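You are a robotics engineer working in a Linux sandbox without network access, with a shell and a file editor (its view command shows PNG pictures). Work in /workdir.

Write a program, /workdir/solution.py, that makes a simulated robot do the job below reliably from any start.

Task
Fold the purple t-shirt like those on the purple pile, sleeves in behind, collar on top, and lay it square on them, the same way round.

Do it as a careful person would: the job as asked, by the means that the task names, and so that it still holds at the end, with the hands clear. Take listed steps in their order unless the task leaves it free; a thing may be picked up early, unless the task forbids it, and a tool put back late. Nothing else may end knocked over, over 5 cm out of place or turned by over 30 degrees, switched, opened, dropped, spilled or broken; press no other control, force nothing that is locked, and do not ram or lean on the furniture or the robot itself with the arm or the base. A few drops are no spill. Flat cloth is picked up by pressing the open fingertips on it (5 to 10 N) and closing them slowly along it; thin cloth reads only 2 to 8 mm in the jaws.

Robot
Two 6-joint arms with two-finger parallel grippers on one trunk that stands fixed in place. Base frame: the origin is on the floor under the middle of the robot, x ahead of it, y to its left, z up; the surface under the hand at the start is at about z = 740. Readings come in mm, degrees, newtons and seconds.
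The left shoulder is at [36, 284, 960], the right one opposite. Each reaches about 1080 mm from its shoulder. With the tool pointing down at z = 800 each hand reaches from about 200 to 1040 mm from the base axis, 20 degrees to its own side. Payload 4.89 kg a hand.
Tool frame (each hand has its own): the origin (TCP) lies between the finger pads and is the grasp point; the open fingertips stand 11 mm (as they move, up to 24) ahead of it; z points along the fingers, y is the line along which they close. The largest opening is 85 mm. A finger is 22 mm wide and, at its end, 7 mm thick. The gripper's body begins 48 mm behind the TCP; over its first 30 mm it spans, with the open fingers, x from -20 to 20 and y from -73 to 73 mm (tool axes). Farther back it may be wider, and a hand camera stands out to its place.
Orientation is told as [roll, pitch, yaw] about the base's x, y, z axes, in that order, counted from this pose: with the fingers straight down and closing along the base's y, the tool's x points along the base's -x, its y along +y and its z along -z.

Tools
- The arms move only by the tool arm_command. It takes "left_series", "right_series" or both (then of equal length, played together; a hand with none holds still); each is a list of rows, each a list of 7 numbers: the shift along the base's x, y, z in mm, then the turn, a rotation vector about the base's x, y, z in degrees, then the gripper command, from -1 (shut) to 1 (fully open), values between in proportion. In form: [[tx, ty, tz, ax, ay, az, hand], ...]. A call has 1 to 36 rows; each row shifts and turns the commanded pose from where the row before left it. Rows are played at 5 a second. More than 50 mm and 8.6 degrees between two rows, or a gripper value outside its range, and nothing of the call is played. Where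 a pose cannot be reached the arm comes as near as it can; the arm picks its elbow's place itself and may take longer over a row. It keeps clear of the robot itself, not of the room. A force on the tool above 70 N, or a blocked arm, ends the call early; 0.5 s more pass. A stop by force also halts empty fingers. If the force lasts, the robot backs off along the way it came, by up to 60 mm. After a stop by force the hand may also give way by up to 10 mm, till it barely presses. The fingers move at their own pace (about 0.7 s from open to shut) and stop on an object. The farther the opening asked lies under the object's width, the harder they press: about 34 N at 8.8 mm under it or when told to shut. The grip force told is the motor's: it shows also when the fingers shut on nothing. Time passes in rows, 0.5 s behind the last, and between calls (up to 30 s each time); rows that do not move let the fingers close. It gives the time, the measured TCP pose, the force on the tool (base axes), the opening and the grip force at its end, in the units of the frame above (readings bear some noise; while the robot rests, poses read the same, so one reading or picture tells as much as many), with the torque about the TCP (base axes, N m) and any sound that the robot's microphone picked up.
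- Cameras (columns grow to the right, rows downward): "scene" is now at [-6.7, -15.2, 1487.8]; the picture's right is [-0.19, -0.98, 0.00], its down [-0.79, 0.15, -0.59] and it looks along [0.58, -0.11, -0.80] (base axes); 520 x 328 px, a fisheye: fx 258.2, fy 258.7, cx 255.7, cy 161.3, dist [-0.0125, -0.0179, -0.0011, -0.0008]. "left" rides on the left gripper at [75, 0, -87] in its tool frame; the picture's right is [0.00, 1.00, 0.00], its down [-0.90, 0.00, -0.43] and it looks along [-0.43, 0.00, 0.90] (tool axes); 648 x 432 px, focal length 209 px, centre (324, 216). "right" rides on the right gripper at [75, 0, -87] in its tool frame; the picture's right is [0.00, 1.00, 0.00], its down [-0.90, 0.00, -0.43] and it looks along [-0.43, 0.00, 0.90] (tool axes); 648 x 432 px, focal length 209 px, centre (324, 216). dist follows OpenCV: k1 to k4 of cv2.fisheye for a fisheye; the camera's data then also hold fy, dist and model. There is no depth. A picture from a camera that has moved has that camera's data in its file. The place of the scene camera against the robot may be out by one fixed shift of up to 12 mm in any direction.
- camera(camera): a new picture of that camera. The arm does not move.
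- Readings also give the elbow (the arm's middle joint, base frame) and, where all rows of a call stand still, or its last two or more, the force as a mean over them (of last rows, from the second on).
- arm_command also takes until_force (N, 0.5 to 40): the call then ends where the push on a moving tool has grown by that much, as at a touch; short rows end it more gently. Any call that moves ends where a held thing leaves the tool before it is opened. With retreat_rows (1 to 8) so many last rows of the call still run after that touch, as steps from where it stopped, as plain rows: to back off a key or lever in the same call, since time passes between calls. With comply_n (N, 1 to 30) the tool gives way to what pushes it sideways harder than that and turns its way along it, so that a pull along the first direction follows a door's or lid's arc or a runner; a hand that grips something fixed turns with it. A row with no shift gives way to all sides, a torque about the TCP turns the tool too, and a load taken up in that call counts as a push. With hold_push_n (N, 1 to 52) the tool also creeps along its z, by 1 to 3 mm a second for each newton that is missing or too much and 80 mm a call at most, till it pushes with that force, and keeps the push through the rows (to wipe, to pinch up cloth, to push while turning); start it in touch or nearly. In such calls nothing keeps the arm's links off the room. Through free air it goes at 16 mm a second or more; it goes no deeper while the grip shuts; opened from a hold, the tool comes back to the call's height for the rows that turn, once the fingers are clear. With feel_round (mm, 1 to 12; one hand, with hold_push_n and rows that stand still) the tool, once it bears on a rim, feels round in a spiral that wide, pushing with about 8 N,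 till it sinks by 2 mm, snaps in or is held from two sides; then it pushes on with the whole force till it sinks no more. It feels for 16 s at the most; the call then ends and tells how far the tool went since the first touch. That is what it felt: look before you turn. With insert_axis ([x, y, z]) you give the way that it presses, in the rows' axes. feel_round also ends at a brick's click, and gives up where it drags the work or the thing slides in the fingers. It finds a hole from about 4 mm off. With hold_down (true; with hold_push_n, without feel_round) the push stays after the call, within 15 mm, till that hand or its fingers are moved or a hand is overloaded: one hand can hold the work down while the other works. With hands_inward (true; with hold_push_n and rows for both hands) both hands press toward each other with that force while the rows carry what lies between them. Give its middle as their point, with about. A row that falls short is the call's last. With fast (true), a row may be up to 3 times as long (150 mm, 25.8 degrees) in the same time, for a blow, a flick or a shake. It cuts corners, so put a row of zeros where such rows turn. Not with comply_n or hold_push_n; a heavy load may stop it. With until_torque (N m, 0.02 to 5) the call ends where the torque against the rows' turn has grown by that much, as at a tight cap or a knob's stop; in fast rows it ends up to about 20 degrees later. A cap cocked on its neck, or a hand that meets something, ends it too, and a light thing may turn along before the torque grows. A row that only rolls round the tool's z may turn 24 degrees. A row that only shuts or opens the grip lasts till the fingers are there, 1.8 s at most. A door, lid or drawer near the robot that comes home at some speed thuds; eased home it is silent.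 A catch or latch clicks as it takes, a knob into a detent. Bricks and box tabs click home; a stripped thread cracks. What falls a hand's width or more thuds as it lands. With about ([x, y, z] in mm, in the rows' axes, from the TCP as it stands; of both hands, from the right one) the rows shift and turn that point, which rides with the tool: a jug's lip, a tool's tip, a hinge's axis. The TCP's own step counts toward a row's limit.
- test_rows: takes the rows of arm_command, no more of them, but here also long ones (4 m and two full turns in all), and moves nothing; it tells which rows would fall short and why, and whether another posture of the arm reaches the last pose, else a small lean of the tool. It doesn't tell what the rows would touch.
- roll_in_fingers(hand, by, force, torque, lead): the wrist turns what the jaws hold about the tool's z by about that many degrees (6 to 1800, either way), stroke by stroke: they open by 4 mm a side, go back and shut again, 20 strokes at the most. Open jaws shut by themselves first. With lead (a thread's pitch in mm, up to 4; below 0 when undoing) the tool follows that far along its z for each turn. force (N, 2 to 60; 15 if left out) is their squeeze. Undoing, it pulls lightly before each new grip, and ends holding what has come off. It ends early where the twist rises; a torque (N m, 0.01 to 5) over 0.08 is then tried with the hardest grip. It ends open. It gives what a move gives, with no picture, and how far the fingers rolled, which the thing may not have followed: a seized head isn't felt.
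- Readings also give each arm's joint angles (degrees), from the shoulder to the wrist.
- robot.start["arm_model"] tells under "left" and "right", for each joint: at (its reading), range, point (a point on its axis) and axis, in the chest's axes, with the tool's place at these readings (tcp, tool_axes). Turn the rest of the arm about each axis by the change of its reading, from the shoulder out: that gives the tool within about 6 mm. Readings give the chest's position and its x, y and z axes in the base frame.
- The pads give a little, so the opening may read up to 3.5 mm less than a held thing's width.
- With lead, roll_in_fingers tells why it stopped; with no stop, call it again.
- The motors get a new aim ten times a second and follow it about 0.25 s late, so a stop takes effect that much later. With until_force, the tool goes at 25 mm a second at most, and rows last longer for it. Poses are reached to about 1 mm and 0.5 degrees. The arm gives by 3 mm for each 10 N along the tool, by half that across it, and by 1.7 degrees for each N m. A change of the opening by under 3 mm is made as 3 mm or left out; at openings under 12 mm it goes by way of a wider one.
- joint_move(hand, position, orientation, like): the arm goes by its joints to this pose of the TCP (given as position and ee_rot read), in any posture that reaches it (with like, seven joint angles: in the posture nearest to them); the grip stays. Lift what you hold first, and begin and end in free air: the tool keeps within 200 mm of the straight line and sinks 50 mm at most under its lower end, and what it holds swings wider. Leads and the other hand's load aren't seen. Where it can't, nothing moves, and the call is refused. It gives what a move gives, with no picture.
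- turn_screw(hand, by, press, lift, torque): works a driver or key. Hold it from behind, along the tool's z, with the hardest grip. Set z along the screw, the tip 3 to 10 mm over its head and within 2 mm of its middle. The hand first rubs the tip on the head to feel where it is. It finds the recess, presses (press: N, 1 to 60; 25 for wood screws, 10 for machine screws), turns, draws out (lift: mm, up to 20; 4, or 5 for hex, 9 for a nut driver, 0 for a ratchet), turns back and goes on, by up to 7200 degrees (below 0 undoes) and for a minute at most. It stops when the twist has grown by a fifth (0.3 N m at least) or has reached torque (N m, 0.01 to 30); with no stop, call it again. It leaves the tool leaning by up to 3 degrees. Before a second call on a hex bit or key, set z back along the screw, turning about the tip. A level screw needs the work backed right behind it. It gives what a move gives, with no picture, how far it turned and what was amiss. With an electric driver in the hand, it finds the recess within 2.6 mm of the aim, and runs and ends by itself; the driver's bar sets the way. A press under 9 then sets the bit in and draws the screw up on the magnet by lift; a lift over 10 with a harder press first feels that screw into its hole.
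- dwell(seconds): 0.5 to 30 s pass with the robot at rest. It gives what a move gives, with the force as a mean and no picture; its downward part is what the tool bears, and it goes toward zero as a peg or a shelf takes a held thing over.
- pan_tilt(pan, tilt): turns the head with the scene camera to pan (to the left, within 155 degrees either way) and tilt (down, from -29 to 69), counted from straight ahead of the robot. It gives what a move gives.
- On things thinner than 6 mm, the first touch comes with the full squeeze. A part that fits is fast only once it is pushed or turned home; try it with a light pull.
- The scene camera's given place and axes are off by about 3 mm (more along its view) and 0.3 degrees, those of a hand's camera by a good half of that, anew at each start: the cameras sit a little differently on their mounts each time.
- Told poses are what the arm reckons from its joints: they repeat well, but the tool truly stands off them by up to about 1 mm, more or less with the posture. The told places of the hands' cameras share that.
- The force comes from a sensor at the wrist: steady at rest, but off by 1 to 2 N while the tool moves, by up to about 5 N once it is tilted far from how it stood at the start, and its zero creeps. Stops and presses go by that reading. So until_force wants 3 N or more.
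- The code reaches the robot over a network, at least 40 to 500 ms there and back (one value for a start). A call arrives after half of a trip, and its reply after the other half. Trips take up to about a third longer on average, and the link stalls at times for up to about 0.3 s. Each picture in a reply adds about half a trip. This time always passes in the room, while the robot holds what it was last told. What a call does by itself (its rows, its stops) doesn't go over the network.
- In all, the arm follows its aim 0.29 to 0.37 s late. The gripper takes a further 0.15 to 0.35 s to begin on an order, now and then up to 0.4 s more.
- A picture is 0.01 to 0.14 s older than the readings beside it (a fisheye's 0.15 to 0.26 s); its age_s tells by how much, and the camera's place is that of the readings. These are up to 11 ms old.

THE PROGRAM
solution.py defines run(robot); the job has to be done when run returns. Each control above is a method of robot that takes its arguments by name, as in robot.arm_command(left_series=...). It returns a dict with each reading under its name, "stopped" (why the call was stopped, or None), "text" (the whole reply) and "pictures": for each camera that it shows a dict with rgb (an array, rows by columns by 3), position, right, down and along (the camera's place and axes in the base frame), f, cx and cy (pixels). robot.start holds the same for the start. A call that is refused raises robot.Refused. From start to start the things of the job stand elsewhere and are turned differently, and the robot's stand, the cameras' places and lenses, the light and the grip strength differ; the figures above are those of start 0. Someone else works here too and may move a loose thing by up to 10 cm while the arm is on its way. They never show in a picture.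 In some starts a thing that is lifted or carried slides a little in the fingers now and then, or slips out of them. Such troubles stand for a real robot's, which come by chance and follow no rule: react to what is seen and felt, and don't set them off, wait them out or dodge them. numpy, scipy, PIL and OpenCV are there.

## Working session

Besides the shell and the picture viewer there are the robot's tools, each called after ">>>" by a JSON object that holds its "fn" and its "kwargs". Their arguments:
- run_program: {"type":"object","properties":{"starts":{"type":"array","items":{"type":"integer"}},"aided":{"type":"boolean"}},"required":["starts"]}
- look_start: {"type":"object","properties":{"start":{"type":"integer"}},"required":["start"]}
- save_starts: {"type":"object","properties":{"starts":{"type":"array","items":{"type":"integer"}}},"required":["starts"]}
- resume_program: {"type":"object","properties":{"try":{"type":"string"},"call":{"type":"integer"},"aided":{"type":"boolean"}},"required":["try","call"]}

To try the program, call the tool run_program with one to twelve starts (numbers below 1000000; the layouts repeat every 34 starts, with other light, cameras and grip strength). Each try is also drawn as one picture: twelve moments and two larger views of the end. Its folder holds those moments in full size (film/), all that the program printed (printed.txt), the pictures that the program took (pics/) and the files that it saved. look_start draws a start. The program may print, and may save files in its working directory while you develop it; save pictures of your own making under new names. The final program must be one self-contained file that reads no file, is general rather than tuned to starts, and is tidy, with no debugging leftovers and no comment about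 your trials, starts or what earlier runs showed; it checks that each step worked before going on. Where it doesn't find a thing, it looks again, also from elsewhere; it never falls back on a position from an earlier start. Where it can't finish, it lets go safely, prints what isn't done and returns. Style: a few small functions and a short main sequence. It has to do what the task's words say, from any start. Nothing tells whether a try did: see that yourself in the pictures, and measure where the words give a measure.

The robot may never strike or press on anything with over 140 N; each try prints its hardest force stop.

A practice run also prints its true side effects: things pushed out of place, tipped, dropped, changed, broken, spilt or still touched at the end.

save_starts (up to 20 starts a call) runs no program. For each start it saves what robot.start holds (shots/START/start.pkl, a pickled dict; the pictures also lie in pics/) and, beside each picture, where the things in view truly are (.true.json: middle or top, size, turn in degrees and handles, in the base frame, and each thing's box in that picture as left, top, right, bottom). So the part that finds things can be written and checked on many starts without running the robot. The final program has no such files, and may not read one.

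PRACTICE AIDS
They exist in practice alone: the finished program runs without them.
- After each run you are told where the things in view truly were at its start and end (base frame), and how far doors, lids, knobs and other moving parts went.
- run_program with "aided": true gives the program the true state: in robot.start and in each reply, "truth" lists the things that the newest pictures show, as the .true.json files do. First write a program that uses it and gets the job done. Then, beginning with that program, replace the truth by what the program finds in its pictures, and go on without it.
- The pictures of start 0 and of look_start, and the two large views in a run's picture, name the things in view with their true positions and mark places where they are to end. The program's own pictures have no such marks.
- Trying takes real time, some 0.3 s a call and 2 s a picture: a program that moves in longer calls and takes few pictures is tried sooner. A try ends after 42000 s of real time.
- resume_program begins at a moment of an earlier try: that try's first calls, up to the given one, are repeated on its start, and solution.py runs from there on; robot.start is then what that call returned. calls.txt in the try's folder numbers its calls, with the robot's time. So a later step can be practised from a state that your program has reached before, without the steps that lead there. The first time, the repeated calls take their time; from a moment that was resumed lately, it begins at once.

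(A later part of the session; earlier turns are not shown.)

```bash
cd /workdir; grep -E "^#(2[3-9]|3[0-2]|4[2-9]|5[0-3]) " runs/022_start240/log.txt | cut -c1-150; grep -H "apart reads\|op4 reads\|== strip\|side view\|== corners" runs/022_*/log.txt | sed -E 's/runs.022_start//; s/.log.txt:==//; s/Box.*length=/L/; s/([0-9]\.[0-9])[0-9]+/\1/g; s/array//g' | cut -c1-140 | grep -v "side view"
```

```text
#23 arm_co  t=56.9 real=1081 l(643 367 771|-0 -0 -20|F -0 1 0|o 40.0) r(444 310 771|-0 0 68|F 0 -0 0|o 40.4) 
#24 arm_co  t=63.2 real=1259 l(643 366 768|-0 -0 -20|F -2 -3 7|o 3.6) r(446 310 768|-0 0 68|F 2 -0 7|o 4.3) 
#25 arm_co  t=68.1 real=1386 l(643 220 1300|0 0 69|F -0 -0 -1|o 3.6) r(683 34 1297|-13 12 156|F -0 0 -1|o 4.0) 
#26 arm_co  t=69.8 real=1422 l(639 233 1300|0 0 69|F 0 -2 -1|o 3.6) r(687 21 1298|-13 12 156|F -1 3 -0|o 4.0) stopped in row 2 (right hand): the force
#27 camera scene
#28 arm_co  t=76.3 real=1574 l(700 280 995|0 -9 -20|F -1 -0 -0|o 3.1) r(510 200 1021|0 0 68|F 2 1 -0|o 4.0) 
#29 arm_co  t=78.7 real=1638 l(702 277 832|-0 -0 -20|F -2 -0 -1|o 3.1) r(509 198 832|0 -0 68|F 1 1 -0|o 4.0) 
#30 arm_co  t=80.3 real=1675 l(702 277 832|-0 0 -20|F -0 -0 -0|o 34.4) r(509 198 832|0 -0 68|F 0 0 -0|o 34.0) 
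#31 arm_co  t=81.6 real=1700 l(703 278 947|0 -0 -20|F 0 0 -0|o 34.4) r(509 198 947|-0 0 68|F 0 -0 -0|o 34.0) 
#32 camera scene
#42 arm_co  t=107.4 real=2280 l(345 576 774|0 0 -14|F 2 -2 7|o 3.6) r(238 180 773|0 -0 -31|F 1 2 2|o 4.8) 
#43 arm_co  t=109.8 real=2363 l(345 577 775|0 -0 -14|F -0 0 0|o 33.6) r(238 179 772|0 -0 -32|F 0 0 0|o 33.6) 
#44 arm_co  t=111.2 real=2395 l(344 577 886|0 0 -14|F -0 0 -0|o 33.6) r(239 179 880|-0 0 -32|F 0 -0 -0|o 33.6) 
#45 arm_co  t=112.8 real=2396 l(348 575 892|-0 0 -16|F -0 -0 -0|o 85.2) r(243 179 886|-0 0 -30|F -0 0 -0|o 85.2) 
#46 camera left
#47 camera right
#48 camera scene
#49 arm_co  t=115.3 real=2402 l(351 568 892|-0 0 -19|F -0 0 -1|o 40.4) r(250 185 885|-0 0 -23|F -0 -0 0|o 40.0) 
#50 arm_co  t=116.7 real=2403 l(351 568 892|-0 0 -19|F -0 1 -1|o 34.4) r(250 185 885|-0 0 -23|F -0 -0 0|o 34.0) 
#51 arm_co  t=117.6 real=2404 l(351 568 894|-0 0 -19|F -0 0 -0|o 34.4) r(250 185 898|-0 0 -23|F 0 -0 -1|o 34.0) 
#52 camera scene
#53 arm_co  t=121.7 real=2408 l(380 518 1192|0 -0 -90|F -0 0 -1|o 85.2) r(379 259 1192|0 0 90|F -0 -0 -0|o 85.2) 
240 strip L463.6, width=201.2) out 14.0 off [228.5   2.6] widths [215. 207. 200. 201. 204.]
240 apart reads [5.2, 6.5]
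241 strip L456.4, width=217.5) out 17.0 off [225.8  -2.9] widths [246. 222. 216. 220. 218.]
241 strip L461.0, width=202.3) out 18.0 off [229.5   1. ] widths [226. 201. 204. 203. 206.]
241 corners {'left': ([102.4,  82. ]), 'right': ([ 96.9, -82. ])}
241 op4 reads [10.4, 8.9]
242 strip L466.5, width=209.2) out 10.0 off [231.4   2.2] widths [222. 210. 212. 206. 212.]
242 corners {'left': ([106.8,  82. ]), 'right': ([108.7, -82. ])}
242 op4 reads [8.5, 7.0]
242 apart reads [4.4, 4.4]
242 strip L446.3, width=211.9) out 18.0 off [219.7   0.9] widths [216. 215. 214. 213. 215.]
242 corners {'left': ([97.9, 82. ]), 'right': ([ 96.3, -82. ])}
242 op4 reads [9.6, 9.6]
243 strip L455.2, width=211.6) out 21.0 off [223.2   5. ] widths [238. 215. 216. 211. 211.]
243 strip L464.7, width=200.1) out 14.0 off [233.2   3.7] widths [215. 204. 202. 200. 200.]
243 corners {'left': ([102.7,  82. ]), 'right': ([ 95.7, -82. ])}
243 op4 reads [8.7, 11.5]
244 strip L465.9, width=202.7) out 14.0 off [228.6   6.2] widths [219. 201. 203. 205. 208.]
244 corners {'left': ([105.8,  82. ]), 'right': ([105.8, -82. ])}
244 op4 reads [10.8, 10.5]
245 strip L462.9, width=204.2) out 10.0 off [232.2   4. ] widths [208. 207. 207. 204. 205.]
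245 corners {'left': ([97., 82.]), 'right': ([ 96.8, -82. ])}
245 op4 reads [11.5, 11.1]
245 apart reads [9.6, 10.4]
245 apart reads [6.7, 10.7]
246 strip L463.6, width=201.0) out 10.0 off [227.8   1.8] widths [207. 203. 206. 203. 205.]
246 corners {'left': ([105.,  82.]), 'right': ([103.7, -82. ])}
246 op4 reads [10.8, 8.5]
247 strip L455.3, width=205.1) out 15.0 off [230.1   2.9] widths [210. 207. 209. 207. 206.]
247 corners {'left': ([92.3, 82. ]), 'right': ([ 92.3, -82. ])}
247 op4 reads [10.8, 9.9]
247 apart reads [8.4, 7.5]
247 apart reads [7.2, 9.6]
247 apart reads [8.1, 9.9]
248 strip L457.4, width=197.8) out 18.0 off [224.    2.1] widths [222. 200. 198. 202. 201.]
248 corners {'left': ([104.4,  82. ]), 'right': ([105., -82.])}
248 op4 reads [10.4, 6.4]
249 strip L451.8, width=197.1) out 15.0 off [223.4   1.4] widths [214. 203. 193. 200. 201.]
249 corners {'left': ([92.8, 82. ]), 'right': ([ 92.8, -82. ])}
249 op4 reads [14.7, 10.7]
```

```bash
cd /workdir && wc -l src/*.py dev/tail.py
```

```text
   87 src/a_head.py
  137 src/b_see.py
  175 src/c_shirt.py
  191 src/d_arms.py
  164 src/e_plan.py
  151 src/f_steps.py
  131 src/g_spread.py
  258 src/h_fold.py
   74 src/i_main.py
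   42 dev/tail.py
 1410 total
```

```bash
cd /workdir && cat src/a_head.py src/b_see.py
```

```text
"""Spread out the crumpled t-shirt, fold it like those on the pile and lay it on them."""
import itertools
from collections import namedtuple

import cv2
import numpy as np
from scipy import ndimage
from scipy.optimize import least_squares
from scipy.spatial import cKDTree
from scipy.spatial.transform import Rotation

HANDS = ("left", "right")
TABLE_Z = 740.0
PILE_HEIGHT = 41.0
FOLDED_SIZE = (215.0, 200.0)
FOLDED_PRINT = (-62.0, 20.0)
PACKET_SIZE = (230.0, 207.0)
PILE_SIZE = (244.0, 215.0)


class Trouble(Exception):
    """A step has failed; the shirt has to be put down and looked at again."""


class Missed(Trouble):
    """A pinch has caught nothing, and the shirt lies as it did."""


class GiveUp(Exception):
    """The job cannot be finished."""


# ---------------------------------------------------------------- plane geometry

def unit(v):
    return np.asarray(v, float) / (np.linalg.norm(v, axis=-1, keepdims=True) + 1e-9)


def along(degrees):
    return np.array([np.cos(np.radians(degrees)), np.sin(np.radians(degrees))])


def bearing(v):
    return np.degrees(np.arctan2(v[1], v[0]))


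def across(v):
    return np.asarray(v)[..., ::-1] * (-1, 1)


def wrap(degrees, period=360.0):
    return (degrees + period / 2) % period - period / 2


class Box(namedtuple("Box", "centre heading length width", defaults=(0, 0))):
    """A rectangle in the plane. Its own coordinates run along the heading and to the left of it."""

    def axes(self):
        return np.array([along(self.heading), along(self.heading + 90)])

    def place(self, own):
        return self.centre + np.asarray(own, float) @ self.axes()

    def own(self, points):
        return (np.asarray(points, float)[..., :2] - self.centre) @ self.axes().T

    def outside(self, points):
        """Signed distance of points from the outline, negative within."""
        over = np.abs(self.own(points)) - (self.length / 2, self.width / 2)
        return np.linalg.norm(np.maximum(over, 0), axis=-1) + np.minimum(over.max(-1), 0)

    def corners(self):
        return self.place(np.array([[1, 1], [1, -1], [-1, -1], [-1, 1]]) * (self.length / 2, self.width / 2))


def box_round(points):
    """The smallest rectangle round the points, headed along its longer side."""
    centre, (a, b), angle = cv2.minAreaRect(np.asarray(points, np.float32))
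    return Box(np.array(centre), angle + (0 if a >= b else 90), max(a, b), min(a, b))


def snug(box, outline):
    """The rectangle near the box whose sides follow the outline best, whatever sticks out here and there."""
    numbers = least_squares(lambda p: Box(p[:2], *p[2:]).outside(outline), [*box.centre, *box[1:]],
                            loss="cauchy", f_scale=5).x
    return Box(numbers[:2], *numbers[2:])


# ---------------------------------------------------------------- pictures

def project(picture, points):
    """Pixels of base-frame points; those out of view land far outside the picture."""
    axes = np.array([picture["right"], picture["down"], picture["along"]], np.float32)
    x, y, z = np.moveaxis((points - np.asarray(picture["position"], np.float32)) @ axes.T, -1, 0)
    if picture.get("model") == "fisheye":
        radius = np.hypot(x, y) + 1e-6
        angle = np.arctan2(radius, z)
        scale = angle * np.polyval([*picture["dist"][::-1], 1.0], angle ** 2) / radius
        scale = np.where(angle < 1.0, scale, 1e4)
    else:
        scale = np.where(z > 1, 1 / np.maximum(z, 1), 1e4)
    u = picture["cx"] + picture["f"] * x * scale
    v = picture["cy"] + picture.get("fy", picture["f"]) * y * scale
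    return np.stack([u - 0.5, v - 0.5], -1).astype(np.float32)


def colours(rgb):
    """Redness, yellowness and brightness as logarithms; the first two hardly change with the light."""
    red, green, blue = np.moveaxis(np.log(rgb.astype(np.float32) + 6), -1, 0)
    return red - green, green - blue, green


def is_purple(rgb):
    redness, yellowness, _ = colours(rgb)
    return (yellowness < -0.13) & (redness > 0.03) & (rgb[..., 2] > 22)


def is_pale(rgb, cloth, most_yellow=0.2):
    """Where the picture is nearly white, judged against the cloth in the same light."""
    redness, yellowness, brightness = colours(rgb)
    usual = np.median(brightness[cloth])
    return ((redness < np.median(redness[cloth]) - 0.15) & (yellowness < most_yellow)
            & (brightness > min(usual + 0.4, (usual + np.log(261)) / 2)))


def disc(radius):
    size = 2 * max(1, round(radius)) + 1
    return cv2.getStructuringElement(cv2.MORPH_ELLIPSE, (size, size))


def morph(mask, operation, radius):
    return cv2.morphologyEx(mask.astype(np.uint8), operation, disc(radius)) > 0


def blobs(mask, least):
    """The connected parts of a mask that have at least so many pixels, the largest first."""
    count, labels, stats, _ = cv2.connectedComponentsWithStats(mask.astype(np.uint8))
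    order = sorted(range(1, count), key=lambda i: -stats[i, cv2.CC_STAT_AREA])
    return [labels == i for i in order if stats[i, cv2.CC_STAT_AREA] >= least]


class Grid:
    """A level patch of the base frame as an image: columns run along x, rows along y."""

    def __init__(self, centre, half_size, step):
        self.step = step
        self.origin = np.asarray(centre, float) - half_size
        ticks = np.arange(0, 2 * half_size, step, dtype=np.float32)
        self.points = np.stack(np.meshgrid(ticks, ticks), -1) + self.origin.astype(np.float32)

    def view(self, picture, height):
        """The picture as it falls on the patch at that height; what is out of view is black."""
        level = np.full(self.points.shape[:2] + (1,), height, np.float32)
        pixels = project(picture, np.concatenate([self.points, level], -1))
        return cv2.remap(np.ascontiguousarray(picture["rgb"]), pixels, None, cv2.INTER_LINEAR)

    def pixels(self, points):
        return (np.asarray(points) - self.origin) / self.step

    def outline(self, mask):
        contours, _ = cv2.findContours(mask.astype(np.uint8), cv2.RETR_EXTERNAL, cv2.CHAIN_APPROX_NONE)
        return max(contours, key=len)[:, 0] * self.step + self.origin

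    def area(self, mask):
        return mask.sum() * self.step ** 2


def cloth_masks(rgb, step):
    """All the purple cloth in a top view, and the pale print on it."""
    purple = morph(is_purple(rgb), cv2.MORPH_OPEN, 1)
    if not purple.any():
        return purple, purple
    pale = morph(is_pale(rgb, purple) & ~purple & morph(purple, cv2.MORPH_CLOSE, 36 / step), cv2.MORPH_OPEN, 1)
    return morph(purple | pale, cv2.MORPH_CLOSE, 1), pale


def find_table(pictures):
    """The table top: the rectangle round all that has the colour of the wood beside the shirts."""
    grid = Grid((900, 100), 1300, 6.0)
    top = np.zeros(grid.points.shape[:2], bool)
    for picture in pictures:
        rgb = cv2.GaussianBlur(grid.view(picture, TABLE_Z), (0, 0), 0.8)
        cloth = morph(is_purple(rgb), cv2.MORPH_OPEN, 3) & (np.linalg.norm(grid.points, axis=-1) < 1200)
        beside = morph(cloth, cv2.MORPH_DILATE, 12) & ~morph(cloth, cv2.MORPH_DILATE, 4) & (rgb[..., 0] > 30)
        if beside.sum() < 200:
            continue
        redness, yellowness, _ = colours(rgb)
        red, yellow = np.median(redness[beside]), np.median(yellowness[beside])
        wood = (np.abs(redness - red) < 0.09) & (np.abs(yellowness - yellow) < 0.3 * yellow)
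        wood = morph(wood, cv2.MORPH_OPEN, 4)
        top |= sum((part for part in blobs(wood, 300) if (part & beside).any()), cloth)
    parts = blobs(morph(top, cv2.MORPH_CLOSE, 4), 3000)
    if not parts:
        return None
    rough = box_round(grid.outline(morph(parts[0], cv2.MORPH_OPEN, 8)))
    ends = []
    for own in rough.own(grid.points[parts[0]]).T:
        counts, edges = np.histogram(own, np.arange(own.min(), own.max() + 12, 12))
        full = np.flatnonzero(counts > 0.45 * np.percentile(counts, 70))
        ends.append((edges[full[0]], edges[full[-1] + 1]))
    return Box(rough.place(np.mean(ends, 1)), rough.heading, *np.ptp(ends, axis=1))


def find_pile(picture, near, radius):
    """The top shirt of the pile, headed towards its collar: a purple rectangle with the print at one end."""
    grid = Grid(near, radius + 200, 3.0 if radius < 300 else 5.0)
    cloth, pale = cloth_masks(grid.view(picture, TABLE_Z + PILE_HEIGHT), grid.step)
    found = []
    for mark in blobs(morph(pale, cv2.MORPH_CLOSE, 20 / grid.step), 2500 / grid.step ** 2):
        middle = grid.points[mark & pale].mean(0)
        close = np.linalg.norm(grid.points - middle, axis=-1) < 260
        for heading in range(0, 360, 5):
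            box = Box(Box(middle, heading).place(np.negative(FOLDED_PRINT)), heading, *FOLDED_SIZE)
            gaps = box.outside(grid.points[close])
            score = cloth[close][gaps < 0].mean() - cloth[close][(gaps > 10) & (gaps < 40)].mean()
            if score > 0.6 and np.linalg.norm(box.centre - near) < radius:
                found.append((score, box, mark))
    if not found:
        return None
    _, box, mark = max(found, key=lambda entry: entry[0])
    outline = grid.outline(max(blobs(cloth, 1), key=lambda part: (part & mark).sum()))
    box = snug(box, outline[np.abs(box.outside(outline)) < 45])
    return box if np.abs(np.subtract(box[2:], FOLDED_SIZE)).max() < 50 else None
```

```bash
cd /workdir && cat src/c_shirt.py src/d_arms.py
```

```text
# ---------------------------------------------------------------- the shirt's shape

# The flat shirt, from the middle of its hem: along towards the collar, and to the side.
HEM_CORNER, ARMPIT, CUFF, SLEEVE_TIP, SLEEVE_TOP = (0, 166), (272, 167), (263, 208), (356, 260), (403, 197)
SHOULDER, NECK_SIDE, COLLAR_TIP, NAPE = (439, 135), (463, 72), (474, 54), (460, 0)
HALF_PATTERN = np.array([(0, 0), HEM_CORNER, ARMPIT, CUFF, SLEEVE_TIP, SLEEVE_TOP, SHOULDER, NECK_SIDE, COLLAR_TIP, NAPE], float)
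# The print is a crescent: a disc less another, each given by its middle and its radius.
MOON, MOON_RADIUS, BITE, BITE_RADIUS = np.array([300.0, 0.0]), 56.0, np.array([300.0, -26.0]), 45.0
SPACING = 6.0

# A pinch: where, along which line, how far open, and by how many degrees the outer finger is held lower.
Grip = namedtuple("Grip", "spot inward opening dip", defaults=(40.0, 0.0))


def resample(polygon):
    """Evenly spaced points round a polygon, anticlockwise, and the outward normals there."""
    if cv2.contourArea(np.float32(polygon), True) < 0:
        polygon = polygon[::-1]
    closed = np.vstack([polygon, polygon[:1]])
    walked = np.append(0, np.cumsum(np.linalg.norm(np.diff(closed, axis=0), axis=1)))
    points = np.stack([np.interp(np.arange(0, walked[-1], SPACING), walked, c) for c in closed.T], -1)
    return points, across(unit(np.roll(points, 2, 0) - np.roll(points, -2, 0)))


PATTERN, PATTERN_NORMALS = resample(np.vstack([HALF_PATTERN, HALF_PATTERN[-2:0:-1] * (1, -1)]))


def stretch(start, end, side=1):
    """The part of the pattern's edge within a rectangle of its own coordinates."""
    corners = np.multiply([start, end], (1, side))
    return ((PATTERN >= corners.min(0)) & (PATTERN <= corners.max(0))).all(1)


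WHOLE, NECK = stretch((-5, -300), (500, 300)), stretch((430, -130), (500, 130))


def scoop(point, inward, opening, dip=0.0):
    """A pinch with one finger just off the edge, which takes all the layers there."""
    return Grip(point + (opening / 2 - 4) * inward, inward, opening, dip)


def bite(opening):
    """How far from the edge the jaws hold the cloth after such a pinch."""
    return 0.75 * opening - 9


def chest_frame(grid, pale):
    """Where the flat shirt would lie, judged by its print alone; None if too little of that shows."""
    parts = blobs(pale, 2000 / grid.step ** 2)
    if not parts:
        return None
    edge = resample(grid.outline(parts[0]))[0]

    def frame_at(x, y, heading):
        return Box(Box(np.array([x, y]), heading).place(-MOON), heading)

    def errors(numbers):
        own = frame_at(*numbers).own(edge)
        return np.maximum(np.linalg.norm(own - MOON, axis=1) - MOON_RADIUS, BITE_RADIUS - np.linalg.norm(own - BITE, axis=1)) + 1

    best = min((least_squares(errors, [*(edge.mean(0) - 20 * along(heading + 90)), heading], loss="cauchy", f_scale=3, max_nfev=25)
                for heading in range(0, 360, 45)), key=lambda result: result.cost)
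    return frame_at(*best.x) if SPACING * np.sum(np.abs(best.fun) < 4) > 200 else None


class Sight:
    """The loose shirt as seen from above."""

    def __init__(self, grid, mask, pale, creased):
        self.points, self.creased = grid.points[mask], creased[mask]
        self.area, self.print_area = grid.area(mask), grid.area(pale & mask)
        self.centre = self.points.mean(0)
        self.chest = chest_frame(grid, pale & mask)
        self.outline, self.normals = resample(ndimage.gaussian_filter1d(grid.outline(mask), 1.5, axis=0, mode="wrap"))
        self.tree = cKDTree(np.hstack([self.outline, 18 * self.normals]))

    def matches(self, frame):
        """For each point of the pattern laid at the frame: how well the outline follows it, and which point does."""
        gap, nearest = self.tree.query(np.hstack([frame.place(PATTERN), 18 * PATTERN_NORMALS @ frame.axes()]))
        return np.exp(-(gap / 11) ** 2), nearest

    def settle(self, frame, part=WHOLE, stiffness=0.5):
        """Nudges that part of the pattern on to the outline that it nearly follows; stiffness holds back its turn."""
        pivot = PATTERN[part].mean(0)
        for softness in (0.12, 0.12, 0.25, 0.25, 0.5, 0.5, 1, 1):
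            quality, nearest = self.matches(frame)
            placed, normals = frame.place(PATTERN), self.normals[nearest]
            levers = np.column_stack([normals, (across(placed - frame.place(pivot)) * normals).sum(1) / 300])
            weighted = levers.T * part * quality ** softness
            errors = ((self.outline[nearest] - placed) * normals).sum(1)
            change = np.linalg.solve(weighted @ levers + np.diag([0.5, 0.5, stiffness]), weighted @ errors)
            heading = frame.heading + np.degrees(change[2] / 300)
            frame = Box(Box(frame.place(pivot) + change[:2], heading).place(-pivot), heading)
        return frame

    def support(self, frame):
        """The length of outline that the pattern explains, less a share for the cloth that lies outside it."""
        quality, _ = self.matches(frame)
        polygon = np.float32(PATTERN[::2])
        stray = np.mean([cv2.pointPolygonTest(polygon, p, True) < -12 for p in frame.own(self.points[::97]).tolist()])
        return SPACING * quality.sum() - stray * self.area / 50

    def fit(self):
        """Where the flat pattern lies, judged by the print and by as much of the outline as shows."""
        if self.chest:
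            turned = (Box(Box(self.chest.place(MOON), self.chest.heading + turn).place(-MOON), self.chest.heading + turn) for turn in (0, -7, 7))
            return max(map(self.settle, turned), key=self.support)
        guesses = []
        for heading in range(0, 360, 5):
            axes = Box(0, heading).axes()
            seen, known = np.nonzero(self.normals @ (PATTERN_NORMALS @ axes).T > 0.96)
            offsets = self.outline[seen] - PATTERN[known] @ axes - self.centre
            votes, *edges = np.histogram2d(*offsets.T, bins=100, range=[(-600, 600)] * 2)
            votes = cv2.GaussianBlur(votes, (0, 0), 0.7)
            row, column = np.unravel_index(votes.argmax(), votes.shape)
            guesses.append((votes.max(), Box(self.centre + (edges[0][row] + 6, edges[1][column] + 6), heading)))
        guesses.sort(key=lambda guess: -guess[0])
        return max((self.settle(frame) for _, frame in guesses[:24]), key=self.support)

    def follows(self, frame, part):
        """The share of that part of the pattern's edge that shows in the outline."""
        return np.mean(self.matches(frame)[0][part] > 0.25)

    def creases(self, box):
        """The share of the cloth within the box that shows creases or edges."""
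        return np.append(self.creased[box.outside(self.points) < 0], True).mean()

    def nearest(self, point):
        return self.outline[np.linalg.norm(self.outline - point, axis=1).argmin()]

    def grip(self, point, opening=40.0):
        """The pinch across the edge at a point of the outline."""
        return scoop(point, unit(self.points[np.linalg.norm(self.points - point, axis=1) < 45].mean(0) - point), opening)

    def edge(self, frame, direction, offset):
        """How far the cloth reaches from the frame's origin in a direction of its own, that far to the left of it."""
        own = Box(frame.centre, frame.heading + direction).own(self.points)
        return own[np.abs(own[:, 1] - offset) < 6, 0].max(initial=-1000)

    def box(self, heading, length, width):
        """The rectangle of a folded shirt that should have about this heading and size."""
        return snug(Box(self.centre, heading, length, width), self.outline)


def crease_mask(rgb, plain):
    """Where the plain cloth in a top view is clearly lighter or darker than close by."""
    brightness = np.log(rgb.astype(np.float32).mean(-1) + 6)
    inner = morph(plain, cv2.MORPH_ERODE, 3).astype(np.float32)
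    fine, coarse = (cv2.GaussianBlur(brightness * inner, (0, 0), blur) / (cv2.GaussianBlur(inner, (0, 0), blur) + 1e-6) for blur in (1.2, 4))
    return (np.abs(fine - coarse) > 0.035) & (inner > 0)


def sight_of(pictures, bench, centre, thickness, on_pile=False, below_middle=22):
    """Joins hand-camera pictures into one view of the loose shirt; None if it is in none of them."""
    grid = Grid(centre, 560, 2.5)
    level = np.dstack([grid.points, np.full(grid.points.shape[:2], TABLE_Z + thickness, np.float32)])
    nearest = np.full(level.shape[:2], np.inf)
    cloth, pale, creased = np.zeros((3,) + nearest.shape, bool)
    for picture in pictures:
        column, row = np.moveaxis(project(picture, level), -1, 0)
        clear = (np.abs(column - picture["cx"]) < picture["cx"] - 2) & (row > 1) & (row < picture["cy"] + below_middle)
        eye = np.asarray(picture["position"])
        over_pile = eye[:2] + (grid.points - eye[:2]) * (1 - PILE_HEIGHT / (eye[2] - TABLE_Z))
        clear &= on_pile | (np.minimum(bench.pile.outside(over_pile), bench.pile.outside(grid.points)) > 28)
        distance = np.where(clear, np.linalg.norm(grid.points - eye[:2], axis=-1), np.inf)
        better = distance < nearest
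        rgb = grid.view(picture, TABLE_Z + thickness)
        masks = cloth_masks(rgb, grid.step)
        for merged, mask in zip((cloth, pale, creased), (*masks, crease_mask(rgb, is_purple(rgb) & masks[0] & ~masks[1]))):
            merged[better] = mask[better]
        nearest = np.minimum(nearest, distance)
    parts = blobs(cloth & (bench.table.outside(grid.points) < 25), 8000 / grid.step ** 2)
    return Sight(grid, ndimage.binary_fill_holes(parts[0]), pale, creased) if parts else None

# ---------------------------------------------------------------- the arms

SIDE = {"left": 1, "right": -1}
BASE = {hand: np.array([60.0, 420.0 * side]) for hand, side in SIDE.items()}
SHOULDER_Z, UPPER_ARM, FOREARM, WRIST_OFFSET, HAND_LENGTH, FINGERTIP = 960.0, 425.0, 392.0, 134.0, 264.0, 22.0
ARM_SPAN = (170.0, 803.0)
UPRIGHT_REACH = 895.0
FULL_REACH = 1035.0
PATIENCE = 700.0


class Pose(namedtuple("Pose", "point yaw lean opening")):
    """Where the fingertips are, the hand's turn, the way it leans (degrees along x and y), the jaws' opening."""

    def rotation(self):
        return (Rotation.from_rotvec([self.lean[1], -self.lean[0], 0], degrees=True)
                * Rotation.from_euler("z", self.yaw, degrees=True))

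    def pointing(self):
        angle = np.radians(np.linalg.norm(self.lean))
        return np.append(unit(self.lean) * np.sin(angle), -np.cos(angle))

    def tcp(self):
        return self.point - FINGERTIP * self.pointing()

    def blend(self, other, part):
        return Pose(*(a + (b - a) * part for a, b in zip(self[:3], other[:3])), other.opening)

    def shifted(self, x=0.0, y=0.0, z=0.0):
        return self._replace(point=self.point + (x, y, z))


def arm_heading(hand, point):
    """The direction of the upright plane in which the arm lies when its wrist is over the point."""
    offset = point[:2] - BASE[hand]
    return bearing(offset) + SIDE[hand] * np.degrees(np.arcsin(WRIST_OFFSET / max(np.linalg.norm(offset), 140)))


def arm_span(hand, pose):
    """How far the forearm's end has to be from the shoulder for this pose."""
    pointing = pose.pointing()
    wrist = pose.point - HAND_LENGTH * pointing
    outward = along(arm_heading(hand, wrist))
    wrist = wrist - 100 * unit(np.cross(pointing, np.append(across(outward), 0)))
    return np.hypot(max((wrist[:2] - BASE[hand]) @ outward, 0), wrist[2] - SHOULDER_Z)


def reaching(hand, spot, height, yaw, opening=0.0, lean=(0, 0), outward=None):
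    """The pose at that height over the table, leaning otherwise than asked only where the arm's length needs it."""
    point = np.append(spot, TABLE_Z + height)
    heading = arm_heading(hand, point)
    asked = Pose(point, heading + np.clip(yaw - heading, -160, 160), np.asarray(lean, float), opening)
    most = np.interp(height, [0, 150], [40, 70]) * np.sign(arm_span(hand, asked) - ARM_SPAN[0])
    utmost = asked._replace(lean=most * along(heading if outward is None else outward))
    poses = (asked.blend(utmost, part) for part in np.linspace(0, 1, 36))
    return next((pose for pose in poses if ARM_SPAN[0] <= arm_span(hand, pose) <= ARM_SPAN[1]), utmost)


def pinching(hand, grip, others, turn):
    """Both fingertips on the table, the camera away from the other hand, the wrist free for the turn to come."""
    heading = arm_heading(hand, grip.spot)
    distance = np.linalg.norm(grip.spot - BASE[hand])
    liked, freedom = heading, np.interp(distance, [UPRIGHT_REACH, FULL_REACH], [60, 10])
    if distance < UPRIGHT_REACH:
        inward = sum(200 * unit(other - grip.spot) / np.linalg.norm(other - grip.spot) for other in others)
        away = np.clip(wrap(bearing(along(heading) + 2 * inward) - heading), -60, 60)
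        liked, freedom = heading + (away if abs(turn) < 30 else np.clip(-turn / 2, -70, 70)), 90
    yaw = liked + np.clip(wrap(bearing(grip.inward) + 90 - liked, 180), -freedom, freedom)
    pose = reaching(hand, grip.spot, 0, yaw, grip.opening, grip.dip * grip.inward, outward=yaw)
    return pose.shifted(z=11 * np.sin(np.radians(np.linalg.norm(pose.lean))))


def swing(left, right):
    """How far the line through both hands is turned from lying square in front of the robot."""
    return wrap(bearing(left - right) - 90)


def between(start, end, part):
    """The hands' poses part of the way along; two hands swing round each other instead of cutting the corner."""
    poses = {hand: start[hand].blend(end[hand], part) for hand in start}
    if len(poses) == 2:
        first, now, last = ([p[hand].point[:2] for hand in HANDS] for p in (start, poses, end))
        angle, distance = (np.interp(part, [0, 1], values) for values in
                           zip(*((swing(*pair), np.linalg.norm(np.subtract(*pair))) for pair in (first, last))))
        missing = distance * along(angle + 90) - np.subtract(*now)
        poses = {hand: pose.shifted(*SIDE[hand] * missing / 2) for hand, pose in poses.items()}
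    return poses


def rows_between(start, end, step):
    """The fewest rows that take the hands from start to end by at most step mm a row."""
    for count in itertools.count(1):
        path = [between(start, end, i / count) for i in range(count + 1)]
        rows = {hand: np.array([[*(b.tcp() - a.tcp()), *(b.rotation() * a.rotation().inv()).as_rotvec(degrees=True),
                                 b.opening / 42.5 - 1] for a, b in itertools.pairwise(p[hand] for p in path)])
                for hand in start}
        every = np.vstack(list(rows.values()))
        turn = max(abs(end[hand].yaw - start[hand].yaw) for hand in start) / count
        if np.linalg.norm(every[:, :3], axis=1).max() <= step and max(turn, *np.linalg.norm(every[:, 3:6], axis=1)) <= 8:
            return rows


class Arms:
    """Moves the two hands through poses and keeps track of where they are."""

    def __init__(self, robot):
        self.robot = robot
        self.pan = None
        self.let_go_at = []
        self.pose = {}
        for hand in HANDS:
            opening = robot.start[hand + "_opening"]
            self.pose[hand] = Pose(None, 0.0, None, min(opening, 85.0) if opening > 15 else 0.0)
        self.read(robot.start)

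    def read(self, reply):
        self.reply = reply
        for hand, last in self.pose.items():
            rotation = Rotation.from_euler("xyz", reply[hand + "_ee_rot"], degrees=True)
            pointing = rotation.apply([0, 0, -1])
            lean = unit(pointing[:2]) * np.degrees(np.arccos(min(1.0, -pointing[2])))
            upright = Rotation.from_rotvec([lean[1], -lean[0], 0], degrees=True).inv() * rotation
            point = reply[hand + "_position"] + FINGERTIP * pointing
            heading = arm_heading(hand, point)
            yaw = heading + wrap(upright.as_rotvec(degrees=True)[2] - heading)
            self.pose[hand] = Pose(point, yaw, lean, last.opening)

    def play(self, series, **options):
        """Sends rows for the hands named; tells whether all of them were played."""
        for first in range(0, len(next(iter(series.values()))), 36):
            part = {hand + "_series": np.array(rows[first:first + 36], float).tolist() for hand, rows in series.items()}
            try:
                self.read(self.robot.arm_command(**part, **options))
            except self.robot.Refused:
                return False
            for hand in series:
                self.pose[hand] = self.pose[hand]._replace(opening=(part[hand + "_series"][-1][6] + 1) * 42.5)
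            if self.reply["stopped"]:
                return False
        return True

    def move(self, *stops, step=48.0, **options):
        """Takes the hands through the stops, each a pose for one or both of them."""
        at = {hand: self.pose[hand] for hand in HANDS if any(hand in stop for stop in stops)}
        legs = []
        for stop in stops:
            legs.append(rows_between(at, {**at, **stop}, step))
            at.update(stop)
        played = self.play({hand: np.vstack([leg[hand] for leg in legs]) for hand in at}, **options)
        return played and all(np.linalg.norm(self.pose[hand].point - pose.point) < 25 for hand, pose in at.items())

    def jaws(self, openings, **options):
        """Rows that stand still, one for each of a hand's openings."""
        return self.play({hand: [[0] * 6 + [mm / 42.5 - 1] for mm in series] for hand, series in openings.items()}, **options)

    def to(self, spots, height, turn=0.0, lean=(0, 0)):
        """A stop with the hands over these spots at one height or one each, their jaws as they are."""
        return {hand: reaching(hand, spot, level, self.pose[hand].yaw + turn, self.pose[hand].opening, lean)
                for (hand, spot), level in zip(spots.items(), np.broadcast_to(height, len(spots)))}

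    def spots(self, hands=HANDS):
        return {hand: self.pose[hand].point[:2] for hand in hands}

    def turn_to(self, spots):
        """The turn of the line through both hands when they go to these spots."""
        return swing(spots["left"], spots["right"]) - swing(*self.spots().values())

    def holding(self, least=0.6):
        return [hand for hand in HANDS if self.pose[hand].opening == 0 and self.reply[hand + "_opening"] > least]

    def leeway(self):
        """By how much the checks are eased, as the time for the job runs out."""
        return np.interp(self.reply["clock"], [0.75 * PATIENCE, PATIENCE], [1, 1.6])

    def held_near(self, point):
        """Whether a hand last let go of the cloth about here."""
        return any(np.linalg.norm(point - spot) < 60 for spot in self.let_go_at)

    def face(self, spot):
        """Turns the head to the spot, unless it is well in view already."""
        if abs(self.pan - bearing(spot)) > 20:
            self.turn_head(bearing(spot))

    def turn_head(self, pan):
        self.pan = float(pan)
        self.robot.pan_tilt(pan=self.pan, tilt=47)

    def picture(self, camera):
        return self.robot.camera(camera=camera)["pictures"][camera]
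```

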